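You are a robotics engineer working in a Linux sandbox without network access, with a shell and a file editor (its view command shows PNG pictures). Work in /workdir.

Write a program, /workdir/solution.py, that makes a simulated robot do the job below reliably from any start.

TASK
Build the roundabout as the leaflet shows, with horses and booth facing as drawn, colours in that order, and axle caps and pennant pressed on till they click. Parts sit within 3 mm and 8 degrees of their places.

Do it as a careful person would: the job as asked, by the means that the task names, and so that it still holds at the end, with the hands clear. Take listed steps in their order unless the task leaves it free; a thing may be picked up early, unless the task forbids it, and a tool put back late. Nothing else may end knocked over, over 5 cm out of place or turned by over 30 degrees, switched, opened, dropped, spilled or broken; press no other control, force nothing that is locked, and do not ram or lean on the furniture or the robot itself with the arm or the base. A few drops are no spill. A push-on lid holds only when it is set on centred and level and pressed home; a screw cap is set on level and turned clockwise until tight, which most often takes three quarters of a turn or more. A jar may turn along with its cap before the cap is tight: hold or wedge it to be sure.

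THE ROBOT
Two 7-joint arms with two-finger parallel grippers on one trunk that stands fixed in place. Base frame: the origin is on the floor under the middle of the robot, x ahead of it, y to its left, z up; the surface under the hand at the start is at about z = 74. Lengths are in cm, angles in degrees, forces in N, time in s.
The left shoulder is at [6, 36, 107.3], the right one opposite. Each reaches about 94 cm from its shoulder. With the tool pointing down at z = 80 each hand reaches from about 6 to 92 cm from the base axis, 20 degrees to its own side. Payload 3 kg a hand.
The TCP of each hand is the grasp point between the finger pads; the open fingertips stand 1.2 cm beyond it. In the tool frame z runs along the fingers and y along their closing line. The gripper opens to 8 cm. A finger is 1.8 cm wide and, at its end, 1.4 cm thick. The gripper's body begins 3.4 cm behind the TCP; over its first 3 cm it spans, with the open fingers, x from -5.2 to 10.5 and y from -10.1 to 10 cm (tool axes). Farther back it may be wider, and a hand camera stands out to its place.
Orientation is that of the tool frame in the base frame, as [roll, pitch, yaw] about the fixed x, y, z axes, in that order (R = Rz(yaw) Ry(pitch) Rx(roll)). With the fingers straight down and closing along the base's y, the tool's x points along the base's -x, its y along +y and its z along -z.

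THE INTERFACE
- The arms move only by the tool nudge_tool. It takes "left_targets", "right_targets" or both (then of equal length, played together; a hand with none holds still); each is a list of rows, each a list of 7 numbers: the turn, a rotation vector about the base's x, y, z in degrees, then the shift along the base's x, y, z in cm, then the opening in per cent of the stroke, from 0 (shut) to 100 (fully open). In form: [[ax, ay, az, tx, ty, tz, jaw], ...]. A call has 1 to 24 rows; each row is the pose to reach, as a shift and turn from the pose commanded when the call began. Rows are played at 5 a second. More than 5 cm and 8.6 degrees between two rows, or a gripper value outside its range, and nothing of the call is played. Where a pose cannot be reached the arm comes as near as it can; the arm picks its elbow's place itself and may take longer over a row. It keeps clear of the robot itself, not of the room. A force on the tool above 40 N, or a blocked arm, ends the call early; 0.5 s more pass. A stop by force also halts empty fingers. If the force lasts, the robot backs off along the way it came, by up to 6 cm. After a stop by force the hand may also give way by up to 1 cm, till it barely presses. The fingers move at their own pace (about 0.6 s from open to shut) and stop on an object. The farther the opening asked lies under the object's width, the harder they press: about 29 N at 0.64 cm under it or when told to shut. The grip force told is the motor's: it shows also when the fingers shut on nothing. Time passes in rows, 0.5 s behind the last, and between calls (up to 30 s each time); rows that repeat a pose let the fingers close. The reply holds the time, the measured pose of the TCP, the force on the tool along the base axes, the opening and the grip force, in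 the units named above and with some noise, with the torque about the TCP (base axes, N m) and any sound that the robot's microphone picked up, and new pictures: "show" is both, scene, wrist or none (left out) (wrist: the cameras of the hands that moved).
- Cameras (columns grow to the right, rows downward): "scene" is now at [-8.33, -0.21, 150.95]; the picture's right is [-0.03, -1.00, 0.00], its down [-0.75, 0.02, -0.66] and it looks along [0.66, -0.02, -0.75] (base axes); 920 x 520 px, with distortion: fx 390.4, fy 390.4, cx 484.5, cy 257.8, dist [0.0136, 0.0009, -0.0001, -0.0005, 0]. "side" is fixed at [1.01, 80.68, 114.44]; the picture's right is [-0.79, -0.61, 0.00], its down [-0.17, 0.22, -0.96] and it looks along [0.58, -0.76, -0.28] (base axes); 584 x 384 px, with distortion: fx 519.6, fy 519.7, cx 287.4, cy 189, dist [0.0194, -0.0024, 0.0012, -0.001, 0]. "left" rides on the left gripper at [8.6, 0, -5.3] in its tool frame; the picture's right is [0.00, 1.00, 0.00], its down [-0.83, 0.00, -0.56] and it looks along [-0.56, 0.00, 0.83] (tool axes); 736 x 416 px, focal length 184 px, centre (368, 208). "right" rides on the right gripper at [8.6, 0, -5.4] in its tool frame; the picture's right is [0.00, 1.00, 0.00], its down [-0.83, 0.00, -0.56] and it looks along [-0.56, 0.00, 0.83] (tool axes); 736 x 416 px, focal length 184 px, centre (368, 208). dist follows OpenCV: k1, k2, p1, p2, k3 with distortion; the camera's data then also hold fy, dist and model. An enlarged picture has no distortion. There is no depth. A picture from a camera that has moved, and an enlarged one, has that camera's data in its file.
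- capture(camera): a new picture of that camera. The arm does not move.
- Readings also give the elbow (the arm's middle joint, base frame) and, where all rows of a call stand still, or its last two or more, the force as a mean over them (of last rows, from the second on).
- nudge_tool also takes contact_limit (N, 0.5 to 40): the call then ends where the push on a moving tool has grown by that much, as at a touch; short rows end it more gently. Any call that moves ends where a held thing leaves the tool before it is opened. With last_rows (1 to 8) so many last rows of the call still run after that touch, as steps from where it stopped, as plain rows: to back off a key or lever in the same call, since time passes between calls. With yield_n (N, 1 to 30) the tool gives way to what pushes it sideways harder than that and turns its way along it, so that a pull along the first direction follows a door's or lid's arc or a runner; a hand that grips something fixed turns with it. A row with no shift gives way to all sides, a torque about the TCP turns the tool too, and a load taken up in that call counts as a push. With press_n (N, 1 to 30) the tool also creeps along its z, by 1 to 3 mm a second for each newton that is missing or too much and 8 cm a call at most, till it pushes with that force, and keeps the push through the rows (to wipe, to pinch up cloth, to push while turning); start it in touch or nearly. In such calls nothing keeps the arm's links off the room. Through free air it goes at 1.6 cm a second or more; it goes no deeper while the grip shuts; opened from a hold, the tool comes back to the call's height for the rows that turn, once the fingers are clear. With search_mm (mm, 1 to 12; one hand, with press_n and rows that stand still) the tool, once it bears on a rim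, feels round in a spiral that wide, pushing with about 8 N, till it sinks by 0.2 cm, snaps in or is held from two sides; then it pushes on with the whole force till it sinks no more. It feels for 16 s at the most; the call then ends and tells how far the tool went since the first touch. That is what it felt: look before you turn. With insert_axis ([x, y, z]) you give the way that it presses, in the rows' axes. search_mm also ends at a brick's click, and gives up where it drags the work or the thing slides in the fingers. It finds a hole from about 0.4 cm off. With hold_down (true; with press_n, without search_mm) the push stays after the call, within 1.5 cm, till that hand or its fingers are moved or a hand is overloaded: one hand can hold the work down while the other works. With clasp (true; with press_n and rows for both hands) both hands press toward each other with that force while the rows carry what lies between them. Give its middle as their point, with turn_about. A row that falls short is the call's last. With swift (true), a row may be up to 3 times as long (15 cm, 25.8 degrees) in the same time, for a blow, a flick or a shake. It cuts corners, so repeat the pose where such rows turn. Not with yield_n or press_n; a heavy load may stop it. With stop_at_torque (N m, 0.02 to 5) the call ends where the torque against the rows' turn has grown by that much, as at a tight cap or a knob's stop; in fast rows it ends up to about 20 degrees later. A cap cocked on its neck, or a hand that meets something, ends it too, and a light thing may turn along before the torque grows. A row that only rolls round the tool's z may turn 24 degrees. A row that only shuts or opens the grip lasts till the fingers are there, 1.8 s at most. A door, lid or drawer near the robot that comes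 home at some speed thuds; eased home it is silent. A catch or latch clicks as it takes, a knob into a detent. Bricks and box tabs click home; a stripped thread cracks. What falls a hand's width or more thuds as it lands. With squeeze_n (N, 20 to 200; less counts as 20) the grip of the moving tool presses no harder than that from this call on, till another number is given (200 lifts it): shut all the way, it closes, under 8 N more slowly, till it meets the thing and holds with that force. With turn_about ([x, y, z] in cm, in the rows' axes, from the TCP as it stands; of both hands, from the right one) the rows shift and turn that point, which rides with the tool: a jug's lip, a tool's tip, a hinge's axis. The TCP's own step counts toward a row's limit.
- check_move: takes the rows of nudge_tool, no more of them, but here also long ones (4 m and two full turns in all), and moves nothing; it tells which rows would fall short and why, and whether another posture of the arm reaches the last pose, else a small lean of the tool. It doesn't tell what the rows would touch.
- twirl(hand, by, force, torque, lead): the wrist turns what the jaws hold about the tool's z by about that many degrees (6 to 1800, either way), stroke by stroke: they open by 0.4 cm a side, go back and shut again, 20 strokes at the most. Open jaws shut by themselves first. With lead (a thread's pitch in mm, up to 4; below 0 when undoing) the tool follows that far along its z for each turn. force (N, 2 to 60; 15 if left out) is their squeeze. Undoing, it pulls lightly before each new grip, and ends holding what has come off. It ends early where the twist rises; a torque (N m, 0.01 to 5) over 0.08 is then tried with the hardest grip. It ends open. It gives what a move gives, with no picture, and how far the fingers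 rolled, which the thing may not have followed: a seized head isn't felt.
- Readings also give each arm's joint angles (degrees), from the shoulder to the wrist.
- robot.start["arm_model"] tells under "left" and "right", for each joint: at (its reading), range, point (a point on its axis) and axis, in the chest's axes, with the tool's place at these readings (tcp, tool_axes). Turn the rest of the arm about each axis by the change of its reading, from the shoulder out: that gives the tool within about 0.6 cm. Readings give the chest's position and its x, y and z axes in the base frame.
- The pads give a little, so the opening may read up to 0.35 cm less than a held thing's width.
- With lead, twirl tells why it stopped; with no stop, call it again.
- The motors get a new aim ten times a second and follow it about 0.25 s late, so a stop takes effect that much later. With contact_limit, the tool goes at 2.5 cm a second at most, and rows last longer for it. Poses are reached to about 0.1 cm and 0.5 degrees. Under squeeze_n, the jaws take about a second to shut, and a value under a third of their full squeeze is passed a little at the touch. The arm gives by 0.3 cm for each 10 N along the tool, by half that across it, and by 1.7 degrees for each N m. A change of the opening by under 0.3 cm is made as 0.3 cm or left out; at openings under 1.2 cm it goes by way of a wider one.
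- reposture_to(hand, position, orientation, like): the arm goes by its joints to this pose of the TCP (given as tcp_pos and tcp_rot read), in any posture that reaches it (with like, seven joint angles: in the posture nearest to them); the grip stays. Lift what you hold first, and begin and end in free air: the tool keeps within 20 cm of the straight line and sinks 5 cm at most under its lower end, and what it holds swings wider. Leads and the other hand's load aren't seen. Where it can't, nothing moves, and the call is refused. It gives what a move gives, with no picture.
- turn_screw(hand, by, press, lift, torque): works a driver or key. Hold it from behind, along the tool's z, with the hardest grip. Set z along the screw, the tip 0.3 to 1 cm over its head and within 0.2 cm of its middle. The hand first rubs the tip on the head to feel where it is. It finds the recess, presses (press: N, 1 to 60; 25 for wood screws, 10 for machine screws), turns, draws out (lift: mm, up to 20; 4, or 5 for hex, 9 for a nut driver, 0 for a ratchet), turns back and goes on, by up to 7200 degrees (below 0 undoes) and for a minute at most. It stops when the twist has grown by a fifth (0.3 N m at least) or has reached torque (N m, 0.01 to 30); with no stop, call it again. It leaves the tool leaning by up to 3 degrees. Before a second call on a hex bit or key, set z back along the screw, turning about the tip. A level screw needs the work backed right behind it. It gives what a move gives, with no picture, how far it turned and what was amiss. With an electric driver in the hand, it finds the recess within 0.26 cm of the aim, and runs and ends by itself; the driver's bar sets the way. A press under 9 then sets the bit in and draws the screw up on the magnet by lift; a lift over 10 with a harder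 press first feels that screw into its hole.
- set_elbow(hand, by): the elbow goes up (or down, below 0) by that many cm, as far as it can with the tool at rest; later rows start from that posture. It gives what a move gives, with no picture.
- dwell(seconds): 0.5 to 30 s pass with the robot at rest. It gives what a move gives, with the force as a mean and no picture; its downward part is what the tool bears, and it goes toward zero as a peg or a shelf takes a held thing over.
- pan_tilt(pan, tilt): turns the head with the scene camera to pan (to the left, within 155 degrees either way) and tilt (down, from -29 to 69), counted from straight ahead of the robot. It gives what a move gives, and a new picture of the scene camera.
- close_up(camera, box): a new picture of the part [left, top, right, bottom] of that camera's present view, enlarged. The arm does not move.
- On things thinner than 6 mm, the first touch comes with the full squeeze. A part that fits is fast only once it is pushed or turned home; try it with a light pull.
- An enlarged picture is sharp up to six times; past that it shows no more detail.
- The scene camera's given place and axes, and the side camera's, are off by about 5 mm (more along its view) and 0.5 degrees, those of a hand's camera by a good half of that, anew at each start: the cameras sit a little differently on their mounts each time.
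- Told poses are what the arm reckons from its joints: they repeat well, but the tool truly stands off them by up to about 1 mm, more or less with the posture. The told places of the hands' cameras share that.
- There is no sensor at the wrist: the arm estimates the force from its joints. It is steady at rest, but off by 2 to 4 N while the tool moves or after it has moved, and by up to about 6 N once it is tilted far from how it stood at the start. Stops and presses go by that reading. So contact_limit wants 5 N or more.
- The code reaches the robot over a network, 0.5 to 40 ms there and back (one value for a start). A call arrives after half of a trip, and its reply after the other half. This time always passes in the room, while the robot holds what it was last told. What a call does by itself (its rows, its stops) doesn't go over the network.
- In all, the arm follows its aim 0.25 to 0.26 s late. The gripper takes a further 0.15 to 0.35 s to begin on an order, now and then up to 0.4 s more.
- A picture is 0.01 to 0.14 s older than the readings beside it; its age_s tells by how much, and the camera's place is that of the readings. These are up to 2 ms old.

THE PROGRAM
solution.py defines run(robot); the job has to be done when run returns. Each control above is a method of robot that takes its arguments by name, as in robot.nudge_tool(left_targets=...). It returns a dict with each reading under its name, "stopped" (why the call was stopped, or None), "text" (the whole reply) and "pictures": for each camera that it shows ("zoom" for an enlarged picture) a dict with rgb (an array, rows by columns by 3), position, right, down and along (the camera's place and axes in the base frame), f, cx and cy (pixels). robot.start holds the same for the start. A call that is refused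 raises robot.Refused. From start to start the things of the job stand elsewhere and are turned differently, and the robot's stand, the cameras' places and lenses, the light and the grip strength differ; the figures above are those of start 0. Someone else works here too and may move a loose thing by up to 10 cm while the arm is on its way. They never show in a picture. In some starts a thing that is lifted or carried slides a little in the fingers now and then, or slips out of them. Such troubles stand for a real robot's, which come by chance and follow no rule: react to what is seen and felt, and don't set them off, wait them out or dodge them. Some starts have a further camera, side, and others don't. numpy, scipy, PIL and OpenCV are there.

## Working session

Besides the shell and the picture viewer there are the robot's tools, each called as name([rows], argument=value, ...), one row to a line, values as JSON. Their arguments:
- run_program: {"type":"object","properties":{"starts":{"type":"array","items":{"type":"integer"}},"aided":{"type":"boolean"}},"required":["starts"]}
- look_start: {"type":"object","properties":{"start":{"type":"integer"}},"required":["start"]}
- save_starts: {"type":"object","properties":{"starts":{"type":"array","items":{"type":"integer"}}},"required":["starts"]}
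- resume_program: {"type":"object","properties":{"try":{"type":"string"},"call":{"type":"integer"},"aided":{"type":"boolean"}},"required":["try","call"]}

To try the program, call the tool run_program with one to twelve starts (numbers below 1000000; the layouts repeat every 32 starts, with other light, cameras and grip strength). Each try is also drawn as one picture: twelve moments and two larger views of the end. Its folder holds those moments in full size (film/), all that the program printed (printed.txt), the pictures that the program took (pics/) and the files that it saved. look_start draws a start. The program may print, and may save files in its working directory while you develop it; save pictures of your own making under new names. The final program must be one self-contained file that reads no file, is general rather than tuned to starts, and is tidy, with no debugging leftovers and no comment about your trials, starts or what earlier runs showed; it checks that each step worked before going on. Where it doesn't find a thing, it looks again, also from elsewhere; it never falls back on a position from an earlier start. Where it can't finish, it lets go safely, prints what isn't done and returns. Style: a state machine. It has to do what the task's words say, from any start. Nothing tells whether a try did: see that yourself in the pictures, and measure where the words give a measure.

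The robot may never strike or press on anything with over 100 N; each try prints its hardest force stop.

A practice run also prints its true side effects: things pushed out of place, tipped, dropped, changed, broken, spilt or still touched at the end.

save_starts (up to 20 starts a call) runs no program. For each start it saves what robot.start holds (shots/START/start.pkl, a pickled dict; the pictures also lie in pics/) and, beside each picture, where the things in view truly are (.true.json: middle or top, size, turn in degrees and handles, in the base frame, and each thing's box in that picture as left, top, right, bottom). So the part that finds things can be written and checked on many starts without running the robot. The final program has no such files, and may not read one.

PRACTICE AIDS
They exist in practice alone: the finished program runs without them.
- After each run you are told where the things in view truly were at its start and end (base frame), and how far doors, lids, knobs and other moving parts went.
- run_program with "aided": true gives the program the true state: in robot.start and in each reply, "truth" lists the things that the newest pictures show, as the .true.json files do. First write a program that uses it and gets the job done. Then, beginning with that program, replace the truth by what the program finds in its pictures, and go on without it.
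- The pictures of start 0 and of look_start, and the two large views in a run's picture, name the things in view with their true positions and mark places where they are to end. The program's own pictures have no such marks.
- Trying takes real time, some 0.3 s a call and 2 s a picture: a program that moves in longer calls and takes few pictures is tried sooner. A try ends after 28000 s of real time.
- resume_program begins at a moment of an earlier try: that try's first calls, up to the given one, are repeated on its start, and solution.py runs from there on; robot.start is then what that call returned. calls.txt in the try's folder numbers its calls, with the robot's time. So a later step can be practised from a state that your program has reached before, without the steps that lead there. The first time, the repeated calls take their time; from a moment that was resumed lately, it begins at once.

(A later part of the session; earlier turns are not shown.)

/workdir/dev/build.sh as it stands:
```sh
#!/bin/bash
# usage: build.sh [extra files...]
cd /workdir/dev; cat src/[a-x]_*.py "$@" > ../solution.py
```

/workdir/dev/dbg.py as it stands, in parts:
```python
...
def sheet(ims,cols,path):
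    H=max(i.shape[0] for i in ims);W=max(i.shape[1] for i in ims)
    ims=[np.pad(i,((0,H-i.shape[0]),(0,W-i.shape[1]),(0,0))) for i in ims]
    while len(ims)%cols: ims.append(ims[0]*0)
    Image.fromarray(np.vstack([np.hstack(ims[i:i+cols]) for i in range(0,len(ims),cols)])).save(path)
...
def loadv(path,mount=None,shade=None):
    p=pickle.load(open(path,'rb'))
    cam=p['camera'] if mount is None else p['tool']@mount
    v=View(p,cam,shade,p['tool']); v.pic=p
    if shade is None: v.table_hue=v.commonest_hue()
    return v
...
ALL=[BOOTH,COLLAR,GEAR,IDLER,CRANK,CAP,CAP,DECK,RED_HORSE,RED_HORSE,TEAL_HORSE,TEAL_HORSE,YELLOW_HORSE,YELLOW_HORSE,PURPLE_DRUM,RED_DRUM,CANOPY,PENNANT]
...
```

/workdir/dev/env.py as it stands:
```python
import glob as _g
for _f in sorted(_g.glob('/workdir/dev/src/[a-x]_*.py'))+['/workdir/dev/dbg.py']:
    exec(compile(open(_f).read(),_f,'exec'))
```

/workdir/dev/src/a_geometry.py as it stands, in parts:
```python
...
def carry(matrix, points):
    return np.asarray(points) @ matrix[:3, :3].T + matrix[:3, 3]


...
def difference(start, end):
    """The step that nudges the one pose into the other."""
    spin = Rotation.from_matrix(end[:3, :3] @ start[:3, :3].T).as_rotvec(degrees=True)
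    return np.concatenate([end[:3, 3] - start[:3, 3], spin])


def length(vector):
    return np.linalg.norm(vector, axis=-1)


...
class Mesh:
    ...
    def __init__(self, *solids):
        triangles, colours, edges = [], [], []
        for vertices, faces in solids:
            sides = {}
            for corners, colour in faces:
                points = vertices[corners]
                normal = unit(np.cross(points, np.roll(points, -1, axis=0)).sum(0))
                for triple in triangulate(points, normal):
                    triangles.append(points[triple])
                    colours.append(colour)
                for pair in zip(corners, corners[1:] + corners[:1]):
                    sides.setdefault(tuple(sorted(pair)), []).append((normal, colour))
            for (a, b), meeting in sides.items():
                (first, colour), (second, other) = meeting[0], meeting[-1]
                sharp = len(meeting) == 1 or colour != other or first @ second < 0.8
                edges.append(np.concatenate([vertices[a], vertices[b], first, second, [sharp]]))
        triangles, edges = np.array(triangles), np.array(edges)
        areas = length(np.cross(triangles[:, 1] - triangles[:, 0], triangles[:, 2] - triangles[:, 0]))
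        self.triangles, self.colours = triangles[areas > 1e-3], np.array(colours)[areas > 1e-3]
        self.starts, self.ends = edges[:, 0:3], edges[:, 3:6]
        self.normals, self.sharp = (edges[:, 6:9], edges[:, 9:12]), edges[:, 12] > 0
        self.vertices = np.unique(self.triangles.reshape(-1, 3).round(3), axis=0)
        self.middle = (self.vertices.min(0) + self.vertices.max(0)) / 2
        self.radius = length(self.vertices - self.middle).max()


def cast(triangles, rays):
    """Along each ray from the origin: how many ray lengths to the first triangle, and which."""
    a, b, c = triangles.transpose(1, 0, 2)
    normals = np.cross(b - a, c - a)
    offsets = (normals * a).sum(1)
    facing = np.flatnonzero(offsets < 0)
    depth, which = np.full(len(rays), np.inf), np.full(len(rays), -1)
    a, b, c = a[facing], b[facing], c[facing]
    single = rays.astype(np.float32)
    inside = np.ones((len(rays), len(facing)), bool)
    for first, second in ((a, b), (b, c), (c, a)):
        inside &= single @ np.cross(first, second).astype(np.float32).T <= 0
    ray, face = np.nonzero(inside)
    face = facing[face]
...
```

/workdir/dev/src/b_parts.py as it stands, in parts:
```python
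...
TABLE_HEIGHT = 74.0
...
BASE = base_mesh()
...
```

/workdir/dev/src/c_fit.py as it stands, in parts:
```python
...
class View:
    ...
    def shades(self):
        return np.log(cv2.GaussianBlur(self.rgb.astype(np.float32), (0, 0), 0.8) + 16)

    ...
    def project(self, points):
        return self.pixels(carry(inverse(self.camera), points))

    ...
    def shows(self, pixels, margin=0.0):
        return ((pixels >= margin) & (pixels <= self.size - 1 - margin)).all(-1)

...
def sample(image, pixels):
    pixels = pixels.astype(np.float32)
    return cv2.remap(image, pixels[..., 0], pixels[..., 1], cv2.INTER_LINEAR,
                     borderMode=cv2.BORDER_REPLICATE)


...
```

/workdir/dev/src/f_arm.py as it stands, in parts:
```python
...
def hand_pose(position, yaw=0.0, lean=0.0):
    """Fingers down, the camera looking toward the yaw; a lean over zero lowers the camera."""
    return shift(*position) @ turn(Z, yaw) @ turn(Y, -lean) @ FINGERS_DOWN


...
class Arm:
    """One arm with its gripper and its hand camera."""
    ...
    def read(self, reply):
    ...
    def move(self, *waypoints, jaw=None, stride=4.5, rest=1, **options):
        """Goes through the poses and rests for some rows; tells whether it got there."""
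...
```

View /workdir/dev/s1.png

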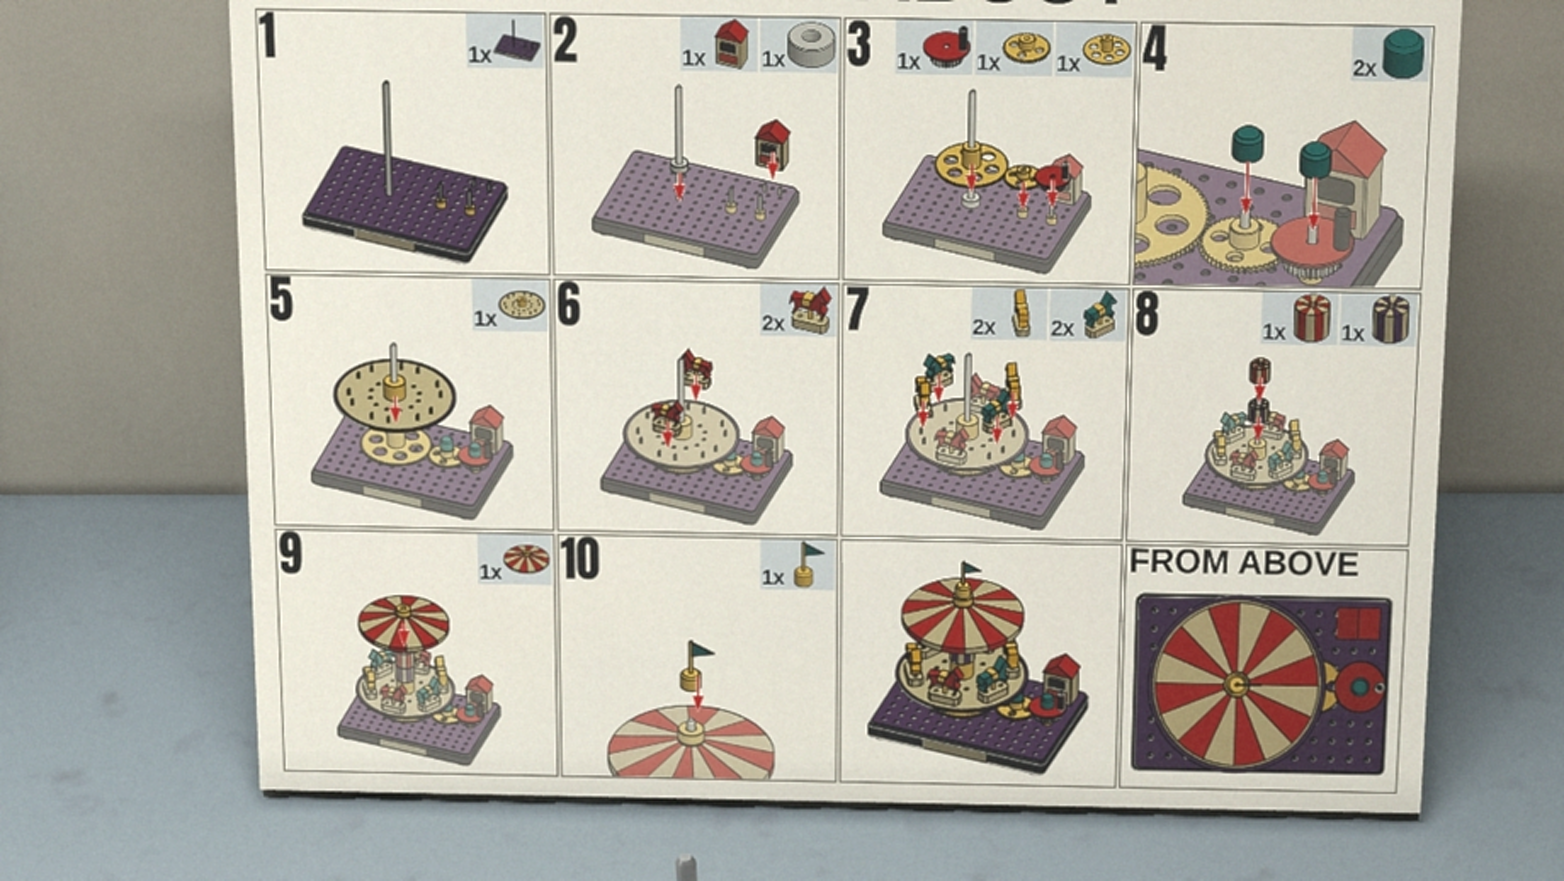

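View /workdir/dev/s2.png

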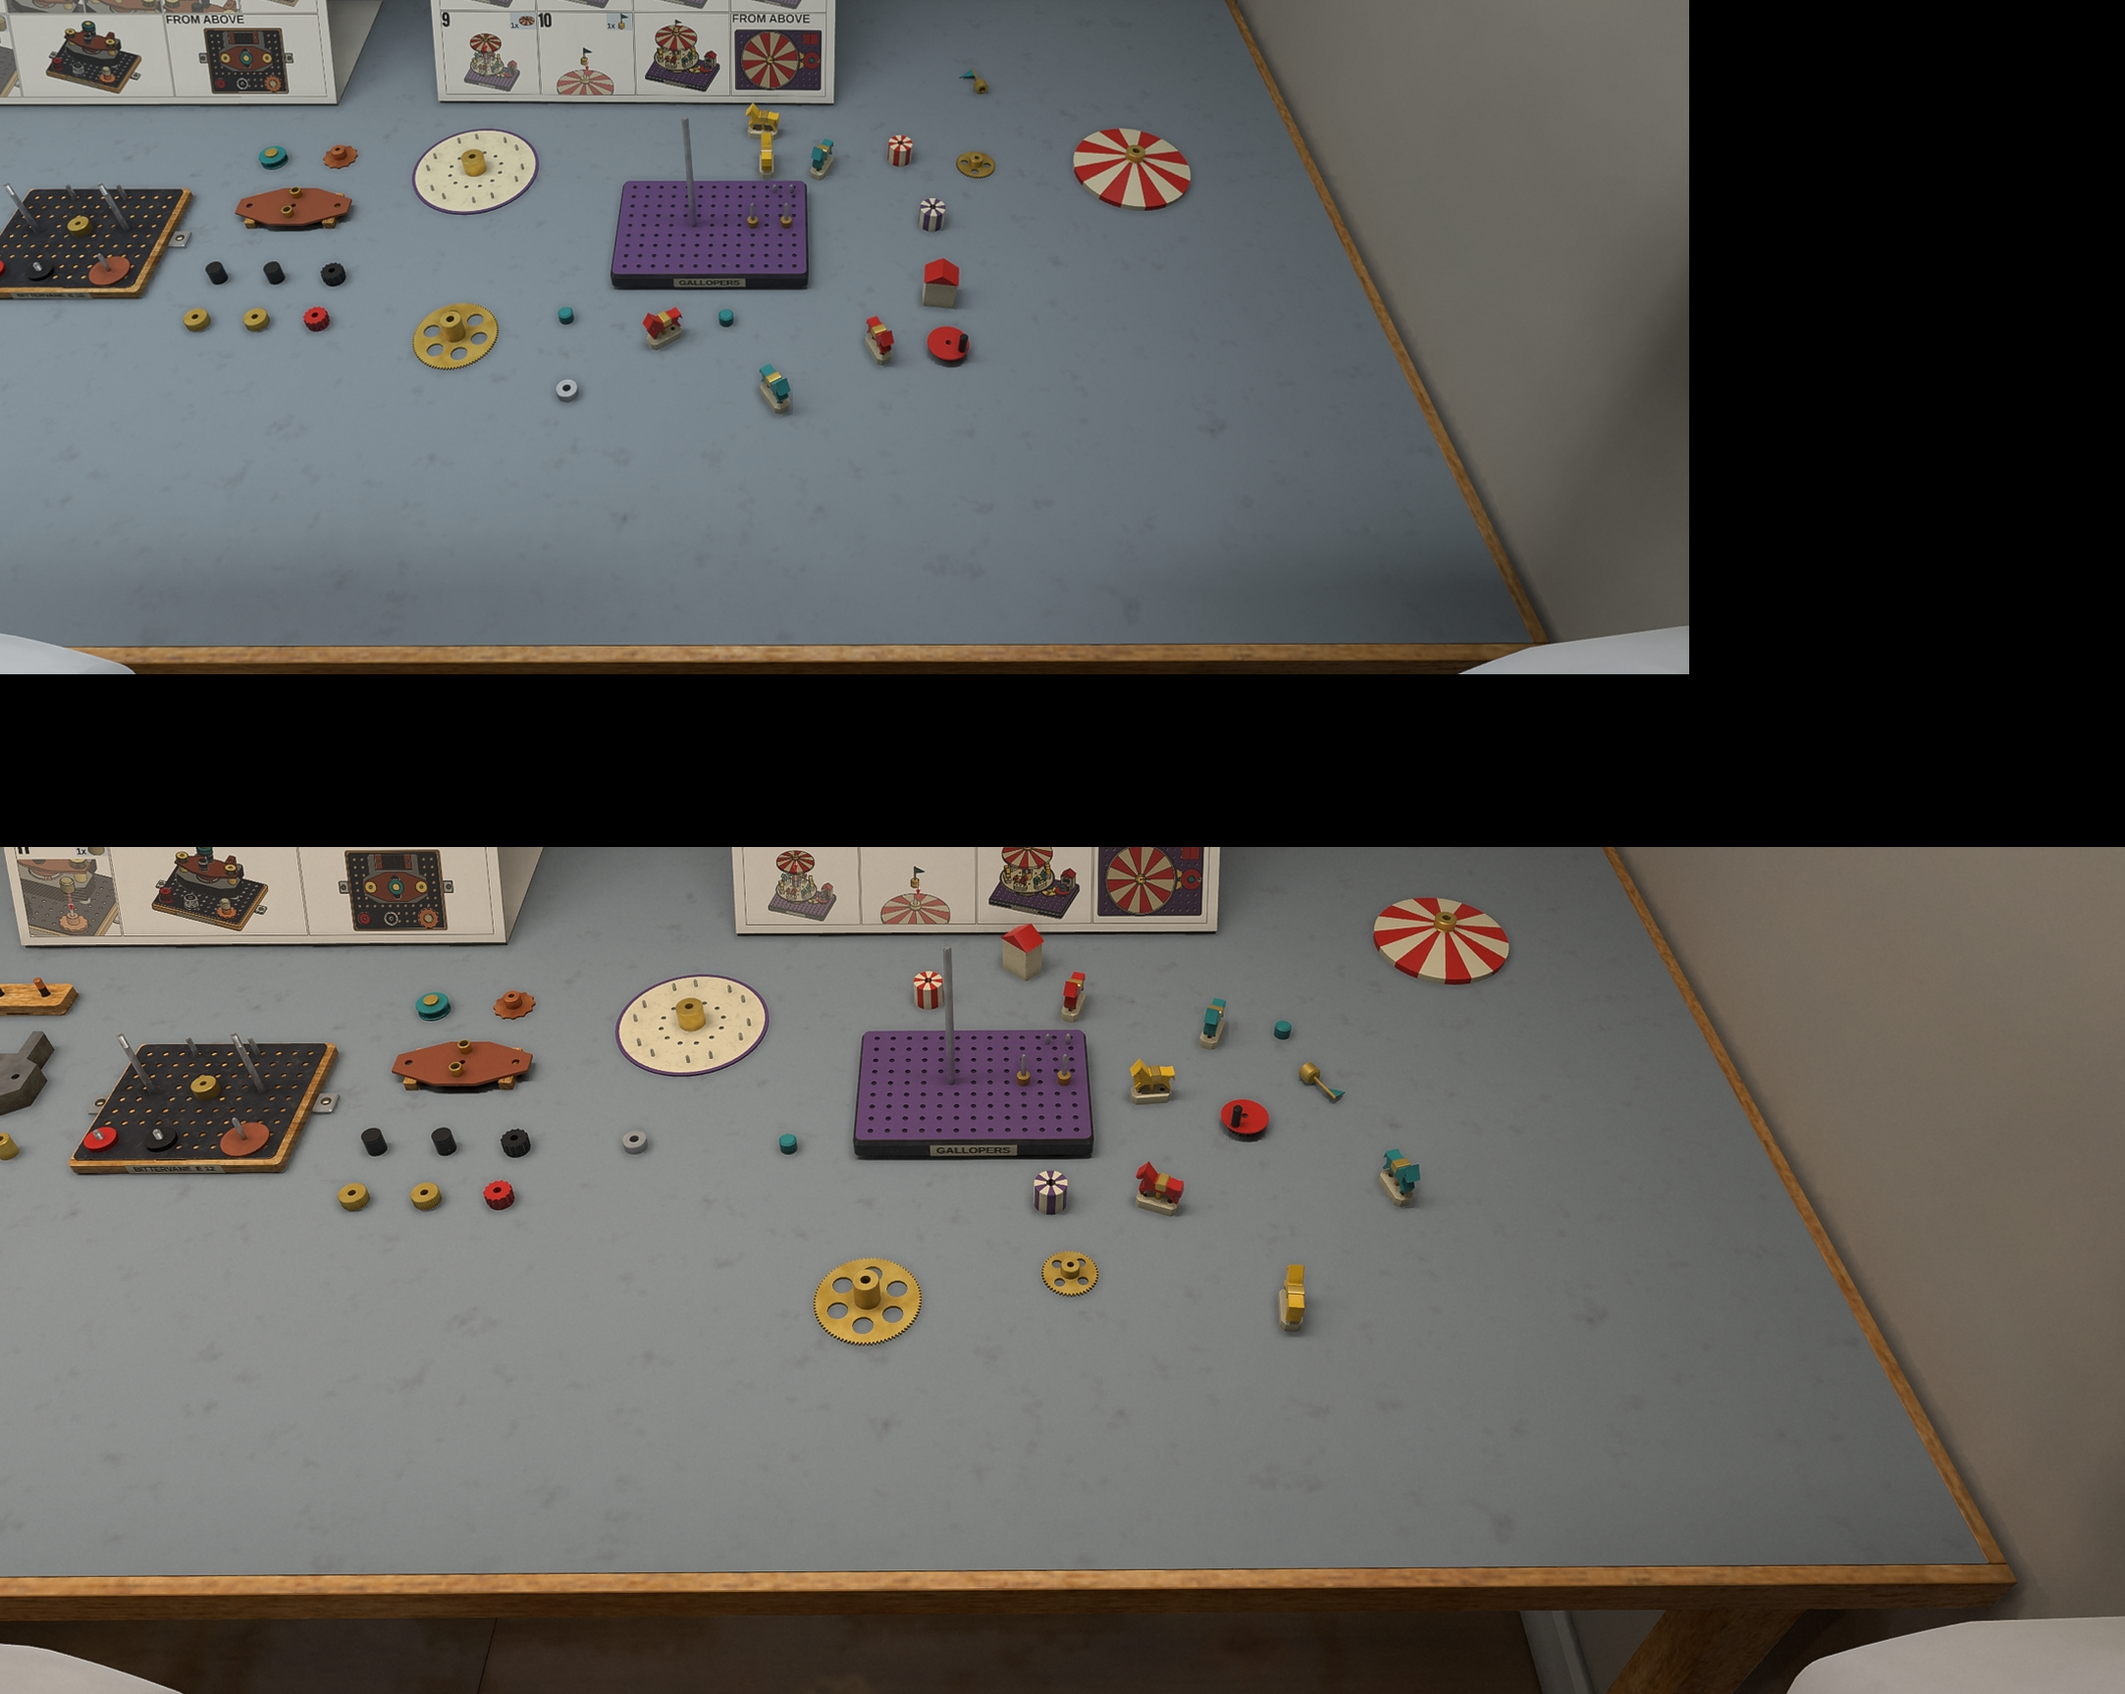

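```bash
cd /workdir; grep -l check_move runs/*/solution.py; for r in 006 010; do echo == $r; head -c 2500 runs/${r}_start0/printed.txt; done; cat dev/x_probe.py | head -60; cat shots/0/pics/*scene*.true.json | head -c 1500
```

```text
== 006
Traceback (most recent call last):
  File "solution.py", line 54, in run
    L.move([63.5,29.1,83],down(yaw),hold=3); zoom(robot,L,[63.5,29.1,75],5.5,f'deck{yaw}')
                                             ~~~~^^^^^^^^^^^^^^^^^^^^^^^^^^^^^^^^^^^^^^^^^
  File "solution.py", line 46, in zoom
    z=r['pictures']['zoom']; z['tcp']=np.array(r[arm.side+'_tcp_pos']); z['rot']=np.array(r[arm.side+'_tcp_rot']); z['side']=arm.side
                                               ~^^^^^^^^^^^^^^^^^^^^^
KeyError: 'left_tcp_pos'
== 010
probe 180 -35 4.6 6.2 False offset -0.4 [ 0.1 -1.4 -0.3] stopped in row 16 (right hand): the force on the tool changed by as much as was asked; the commanded pose now lies on the row's line, as far along as the tool got
probe 180 -35 -4.6 6.2 False offset -0.4 [-0.6 -1.3  0.2] stopped in row 16 (right hand): the force on the tool changed by as much as was asked; the commanded pose now lies on the row's line, as far along as the tool got
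probe 180 -25 4.6 6.2 False offset 0.31 [-1.5  1.1  0.9] stopped in row 13 (right hand): the force on the tool changed by as much as was asked; the commanded pose now lies on the row's line, as far along as the tool got
probe 180 -45 4.6 6.2 False offset -1.07 [-2.  -0.3 -1.6] stopped in row 18 (right hand): the force on the tool changed by as much as was asked; the commanded pose now lies on the row's line, as far along as the tool got
probe 180 -35 0 6.2 False offset -0.39 [ 0.3 -0.2  0. ] stopped in row 16 (right hand): the force on the tool changed by as much as was asked; the commanded pose now lies on the row's line, as far along as the tool got
probe 180 -25 0 6.2 False offset 0.31 [ 0.8  0.5 -1.3] stopped in row 12 (right hand): the force on the tool changed by as much as was asked; the commanded pose now lies on the row's line, as far along as the tool got
probe 180 -45 0 6.2 False offset -1.07 [-1.3  0.3 -1.2] stopped in row 19 (right hand): the force on the tool changed by as much as was asked; the commanded pose now lies on the row's line, as far along as the tool got
down -38 False [-0.43 -0.06  3.34] [-1.2 -1.2 -0.2] stopped in row 21 (right hand): the force on the tool changed by as much as was asked; the commanded pose now lies on the row's line, as far along as the tool got
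down -45 False [-0.54  0.03  2.83] [0.2 0.7 0.6] stopped in row 23 (right hand): the force on the tool changed by as much as was asked; the commanded pose now lies on the row's line, as far along as the tool got
probe 30 35 4.6 7.5 False offset -0.41 [-1.  -0.7 -1.2] stopped in row 16 (right hand): the force on the tool changed by as much as was asked; the commanded pose now lies on the row's line, as far along as the tool got
probe 30 35 0 7.5 False offset 0.22 [ 1.4 -1.7  0.6] stopped in row 14 (right hand): the force on the tool changed by as much as was asked; the commanded pose now lies on the row's line, as far along as the tool got
t: 109.9
left_tcp_pos: [40.03, 37.01, 122.0]
left_tcp_rot: [180.0, 0.0, 180.0]
left_force: [-1.2, -0
def run(robot):
    L,R=Arm(robot,'left'),Arm(robot,'right')
    L.move(hand_pose((40,37,122)))
    M=np.array([64.69,8.05,76.0])
    def probe(yaw,lean,side,h,jaw):
        d=np.array([np.cos(np.radians(yaw)),np.sin(np.radians(yaw)),0]); n=np.array([-d[1],d[0],0])
        away=d*(1 if lean<0 else -1)
        p=M+n*side+Z*h
        R.move(hand_pose(p+away*3+Z*(17-h),yaw,lean),jaw=jaw); R.move(hand_pose(p+away*3,yaw,lean),rest=3)
        f0=R.force.copy()
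        ok=R.move(hand_pose(p-away*2.5,yaw,lean),stride=.25,contact_limit=5)
        print('probe',yaw,lean,side,h,ok,'offset',round((R.tool[:3,3]-p)@away,2),(R.force-f0).round(1),R.stopped)
        R.move(hand_pose(p+away*3,yaw,lean)); R.move(hand_pose(p+away*3+Z*(17-h),yaw,lean))
    R.move(hand_pose((55,-5,100),90))
    probe(180,-35,4.6,6.2,2); probe(180,-35,-4.6,6.2,2); probe(180,-25,4.6,6.2,2); probe(180,-45,4.6,6.2,2)
    probe(180,-35,0,6.2,2); probe(180,-25,0,6.2,2); probe(180,-45,0,6.2,2)
    for lean in(-38,-45):
        p=M+Z*14-X*.5; R.move(hand_pose(p+Z*2,180,lean),jaw=2.5); R.move(hand_pose(p-Z*6,180,lean),rest=3); f0=R.force.copy()
        ok=R.move(hand_pose(p-Z*12,180,lean),stride=.25,contact_limit=5); print('down',lean,ok,(R.tool[:3,3]-M).round(2),(R.force-f0).round(1),R.stopped)
        R.move(hand_pose(p+Z*3,180,lean))
    R.move(hand_pose(M+(-5,0,19),30,0))
    probe(30,35,4.6,7.5,2); probe(30,35,0,7.5,2)
    print(R.text)
{"time_s": 0.0, "things": [{"name": "thrust collar", "centre": [63.5, -6.7, 74.4], "size": [1.8, 1.8, 0.8], "yaw": 61.0, "tilt": 0, "foot_top_z": [74.0, 74.8], "box": [497, 248, 503, 255]}, {"name": "large gear", "centre": [44.8, 17.3, 75.2], "size": [7.0, 7.0, 2.4], "yaw": 26.0, "tilt": 0, "foot_top_z": [74.0, 76.4], "box": [387, 300, 419, 326]}, {"name": "idler gear", "centre": [43.0, -3.0, 74.5], "size": [3.7, 3.7, 1.1], "yaw": -11.0, "tilt": 0, "foot_top_z": [74.0, 75.1], "box": [481, 309, 498, 324]}, {"name": "red crank wheel", "centre": [53.0, -29.7, 75.5], "size": [3.6, 3.6, 3.0], "yaw": 108.0, "tilt": 0, "foot_top_z": [74.0, 77.0], "box": [588, 272, 602, 283]}, {"name": "pay booth", "centre": [42.5, -9.6, 76.1], "size": [3.0, 2.2, 4.3], "yaw": 164.0, "tilt": 0, "foot_top_z": [74.0, 78.3], "box": [513, 304, 525, 323]}, {"name":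 "roundabout deck", "centre": [63.5, 29.1, 75.0], "size": [12.3, 12.3, 2.0], "yaw": -28.0, "tilt": 0, "foot_top_z": [74.0, 76.0], "box": [342, 239, 390, 273]}, {"name": "red horse", "centre": [54.1, 9.0, 75.9], "size": [3.3, 1.4, 3.9], "yaw": 98.0, "tilt": 0, "foot_top_z": [74.0, 77.9], "box": [433, 270, 447, 283]}, {"name": "teal horse", "centre": [71.7, -27.3, 75.9], "size": [3.3, 1.4, 3.9], "yaw": 158.0, "tilt": 0, "foot_top_z": [74.0, 77.9], "box": [568, 217, 575, 232]}, {"name": "yellow horse", "centre": [75.5, -5.9, 75.9], "size": [3.3, 1.4, 3.9], "yaw": -77.0, "tilt": 0, "foot_top_z": [74.0, 77.9], "box": [489, 210, 501, 224]}, {"name": "r
```

```bash
cd /workdir/dev; cat > x_check.py <<'EOF'

def run(robot):
    R=Arm(robot,'right'); L=Arm(robot,'left'); L.move(hand_pose((40,37,122)))
    def rows(ts): return [[*map(float,np.roll(difference(R.tool,t),3)),100] for t in ts]
    for ts in ([hand_pose((60,0,90),60,-38),hand_pose((60,0,80),60,-38)],
               [hand_pose((60,0,90),90,-38),hand_pose((60,0,90),170,-38),hand_pose((60,0,90),200,-38),hand_pose((60,0,80),200,-38)],
               [hand_pose((60,0,90),0,-38),hand_pose((85,10,80),0,-38),hand_pose((60,0,90),0,-38)],
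               [hand_pose((60,0,90),-60,0),hand_pose((60,0,90),-120,0),hand_pose((60,0,90),-170,0)],
               [hand_pose((45,10,90),0,0),hand_pose((42,30,105),0,0)]):
        r=robot.check_move(right_targets=rows(ts)); print({k:v for k,v in r.items() if k in('stopped','text')},[k for k in r][:30])
EOF
./build.sh x_check.py
```

```text
(no output)
```

run_program(starts=[0], aided=true)

```text
start 0: the program ran to its end; ended at 3 s after 6 calls; force stops 0; side effects: none; picture: runs/012_start0/film.png
truly, at the start (base frame, cm): thrust collar middle [63.5, -6.7, 74.4], turned 61.0 degrees; large gear middle [44.8, 17.3, 75.2], turned 26.0 degrees; idler gear middle [43.0, -3.0, 74.5], turned -11.0 degrees; red crank wheel middle [53.0, -29.7, 75.5], turned 108.0 degrees; pay booth middle [42.5, -9.6, 76.1], turned 164.0 degrees; roundabout deck middle [63.5, 29.1, 75.0], turned -28.0 degrees; red horse middle [54.1, 9.0, 75.9], turned 98.0 degrees; teal horse middle [71.7, -27.3, 75.9], turned 158.0 degrees; yellow horse middle [75.5, -5.9, 75.9], turned -77.0 degrees; red horse middle [80.2, -7.5, 75.9], turned -162.0 degrees; teal horse middle [46.4, 7.1, 75.9], turned 178.0 degrees; yellow horse middle [65.7, -15.8, 75.9], turned -148.0 degrees; purple striped drum middle [50.5, -17.8, 75.1], turned 42.0 degrees; red striped drum middle [58.7, -12.6, 75.1], turned 60.0 degrees; striped canopy middle [82.7, -31.7, 75.3], turned -91.0 degrees; axle cap middle [71.7, -20.4, 74.5], turned 88.0 degrees
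truly, at the end (base frame, cm): thrust collar middle [63.5, -6.7, 74.4], turned 61.0 degrees; large gear middle [44.8, 17.3, 75.2], turned 26.0 degrees; idler gear middle [43.0, -3.0, 74.5], turned -11.0 degrees; red crank wheel middle [53.0, -29.7, 75.5], turned 108.0 degrees; pay booth middle [42.5, -9.6, 76.1], turned 164.0 degrees; roundabout deck middle [63.5, 29.1, 75.0], turned -28.0 degrees; red horse middle [54.1, 9.0, 75.9], turned 98.0 degrees; teal horse middle [71.7, -27.3, 75.9], turned 158.0 degrees; yellow horse middle [75.5, -5.9, 75.9], turned -77.0 degrees; red horse middle [80.2, -7.5, 75.9], turned -162.0 degrees; teal horse middle [46.4, 7.1, 75.9], turned 178.0 degrees; yellow horse middle [65.7, -15.8, 75.9], turned -148.0 degrees; purple striped drum middle [50.5, -17.8, 75.1], turned 42.0 degrees; red striped drum middle [58.7, -12.6, 75.1], turned 60.0 degrees; striped canopy middle [82.7, -31.7, 75.3], turned -91.0 degrees; axle cap middle [71.7, -20.4, 74.5], turned 88.0 degrees
{'stopped': None, 'text': 'every row is in reach'} ['stopped', 'text', 'every row is in reach', 'truth', 'pictures']
{'stopped': None, 'text': 'right hand would fall short: row 3 (row 3: joint 7 at its end (1 is at the shoulder); short by 0.0 cm and 5.0 degrees; another posture of the arm reaches the last pose)'} ['stopped', 'text', 'right hand would fall short', 'truth', 'pictures']
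{'stopped': None, 'text': 'right hand would fall short: row 2, 3 (row 2: the arm is stretched; short by 25.0 cm and 0.0 degrees; another posture of the arm reaches the last pose)'} ['stopped', 'text', 'right hand would fall short', 'truth', 'pictures']
{'stopped': None, 'text': 'right hand would fall short: row 3 (row 3: joint 7 at its end (1 is at the shoulder); short by 0.0 cm and 46.0 degrees; another posture of the arm reaches the last pose)'} ['stopped', 'text', 'right hand would fall short', 'truth', 'pictures']
{'stopped': None, 'text': 'right hand would fall short: row 2 (row 2: the arm would meet the other arm; short by 8.7 cm and 0.0 degrees; no clear posture reaches the last pose from here; it does with the tool turned by [21.0, 21.0, 0.0] degrees about the base axes)'} ['stopped', 'text', 'right hand would fall short', 'truth', 'pictures']
```

```bash
cd /workdir/dev; python - <<'EOF'
import re
p='src/a_geometry.py'; s=open(p).read()
s=s.replace('''        self.radius = length(self.vertices - self.middle).max()
''','''        self.radius = length(self.vertices - self.middle).max()

    @functools.cache
    def points(self, spacing):
        """Points all over the surface, about so far apart."""
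        cloud = []
        for corners in self.triangles:
            sides = length(corners - np.roll(corners, 1, axis=0))
            apex, left, right = np.roll(corners, -sides.argmin() - 1, axis=0)
            out, over = np.meshgrid(*(np.linspace(0, 1, int(side / spacing) + 2)
                                      for side in (sides.max(), sides.min())))
            cloud.append(apex + out.reshape(-1, 1) * (left - apex + over.reshape(-1, 1) * (right - left)))
        cloud = np.concatenate([self.vertices, *cloud])
        cloud = cloud[np.argsort(-length(cloud - self.middle), kind="stable")]
        return cloud[np.unique(np.floor(cloud / spacing), axis=0, return_index=True)[1]]
''')
open(p,'w').write(s)
EOF
cat > src/g_relief.py <<'EOF'


# ---------------------------------------------------------------------------------------------
# What stands in the hands' way: maps of heights over the table's plan
# ---------------------------------------------------------------------------------------------

CELL, MAP_CORNER, MAP_SHAPE = 0.1, np.array([10.0, -80.0]), np.array([1100, 1500])
WALL_HEIGHT, LEAFLET_HEIGHT = 300.0, 28.0


def cells(points):
    index = ((points[..., :2] - MAP_CORNER) / CELL).astype(int)
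    return np.clip(index[..., 0], 0, MAP_SHAPE[0] - 1), np.clip(index[..., 1], 0, MAP_SHAPE[1] - 1)


def disc(radius):
    return cv2.getStructuringElement(cv2.MORPH_ELLIPSE, (2 * round(radius) + 1,) * 2)


def relief(items, margin, headroom):
    """The heights of meshes at their poses and of the table, widened and raised by margins."""
    heights = np.full(MAP_SHAPE, TABLE_HEIGHT, np.float32)
    for mesh, where in items:
        points = carry(where, mesh.points(0.12))
        np.maximum.at(heights, cells(points), points[:, 2].astype(np.float32))
    return cv2.dilate(heights, disc(margin / CELL)) + np.float32(headroom)


def overhang(heights, poses, points):
    """By how much each pose has to rise so that the points, fixed in it, clear the heights."""
    points, rises = points.astype(np.float32), [np.zeros(0)]
    poses = np.array(poses, np.float32).reshape(-1, 4, 4)
    for first in range(0, len(poses), 200):
        some = poses[first:first + 200]
        placed = points @ some[:, :3, :3].transpose(0, 2, 1) + some[:, None, :3, 3]
        rises.append((heights[cells(placed)] - placed[..., 2]).max(1))
    return np.concatenate(rises)


def bare_table(view):
    """The pixels that show nothing but the table."""
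    light = view.shades[..., 1]
    plain = cv2.blur(length(view.hues - np.float32(view.table_hue)), (3, 3)) < 0.11
    small = [cv2.resize(image, None, fx=0.1, fy=0.1, interpolation=cv2.INTER_AREA)
             for image in (light * plain, plain.astype(np.float32))]
    total, count = (cv2.GaussianBlur(image, (0, 0), 4.0) for image in small)
    usual = cv2.resize(total / (count + 1e-6), tuple(view.size))
    plain &= np.abs(light - usual) < 0.4
    plain = cv2.morphologyEx(plain.astype(np.uint8), cv2.MORPH_OPEN, disc(2))
    _, labels, stats, _ = cv2.connectedComponentsWithStats(plain, connectivity=4)
    return labels == 1 + stats[1:, cv2.CC_STAT_AREA].argmax()


def clutter(view, known):
    """The heights of what the head sees on the table besides the known pixels, and of the wall.

    Each such thing is taken to rise from its near edge as a leaflet does, and to keep under the
    line of sight to its far edge."""
    step = 4 * CELL
    xs, ys = (corner + step * (np.arange(count // 4) + 0.5) for corner, count in zip(MAP_CORNER, MAP_SHAPE))
    pixels = view.project(np.stack(np.broadcast_arrays(xs[:, None], ys, TABLE_HEIGHT), -1))
    seen = view.shows(pixels, 4)
    bare = (sample((bare_table(view) | known).astype(np.float32), pixels) > 0.5) & seen
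    bare = cv2.morphologyEx(bare.astype(np.uint8), cv2.MORPH_CLOSE, np.ones((2, 2))) > 0
    near = np.maximum.accumulate(np.where(bare, xs[:, None], -np.inf))
    far = np.minimum.accumulate(np.where(bare, xs[:, None], np.inf)[::-1])[::-1]
    heights = np.minimum(1.5 + 1.8 * (xs[:, None] - near), 1.5 + 1.2 * (far - xs[:, None]))
    heights = np.where(bare | np.isinf(near), 0, np.minimum(heights, LEAFLET_HEIGHT))
    heights = cv2.morphologyEx(heights.astype(np.float32), cv2.MORPH_CLOSE, np.ones((1, 11)))
    table = np.flatnonzero(bare.sum(0) * step > 8)
    heights[:, :table[0]], heights[:, table[-1]:] = WALL_HEIGHT, heights[:, table[-1], None]
    return TABLE_HEIGHT + cv2.resize(heights, tuple(MAP_SHAPE[::-1]), interpolation=cv2.INTER_NEAREST)
EOF
cat > t17.py <<'EOF'
from env import *
ims=[]
for s in (3,4,5,6,7,20):
    v=loadv(f'../runs/011_start{s}/scene.pkl'); t=time.time()
    b=bare_table(v); H=clutter(v,np.zeros_like(b)); print(time.time()-t)
    im=v.rgb.copy(); im[~b]=im[~b]//2+np.uint8([100,0,0]); ims.append(cv2.resize(im,(900,360),interpolation=cv2.INTER_AREA))
    h=np.clip((H-74)*8+(H>74)*30,0,255).astype(np.uint8)[::-1,::-1]; ims.append(cv2.resize(np.dstack([h]*3),(490,360)))
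sheet([np.hstack(ims[i:i+2]) for i in range(0,12,2)],1,'s1.png')
t=time.time(); print([len(k.mesh.points(.12)) for k in ALL],len(BASE.points(.12)),time.time()-t)
EOF
python t17.py
```

```text
0.1003413200378418
0.058795928955078125
0.08658289909362793
0.08674144744873047
0.0661780834197998
0.07546758651733398
[3742, 728, 7144, 2057, 2816, 580, 580, 18658, 2752, 2752, 2752, 2752, 2752, 2752, 2134, 2134, 16761, 953] 42413 0.5785627365112305
```

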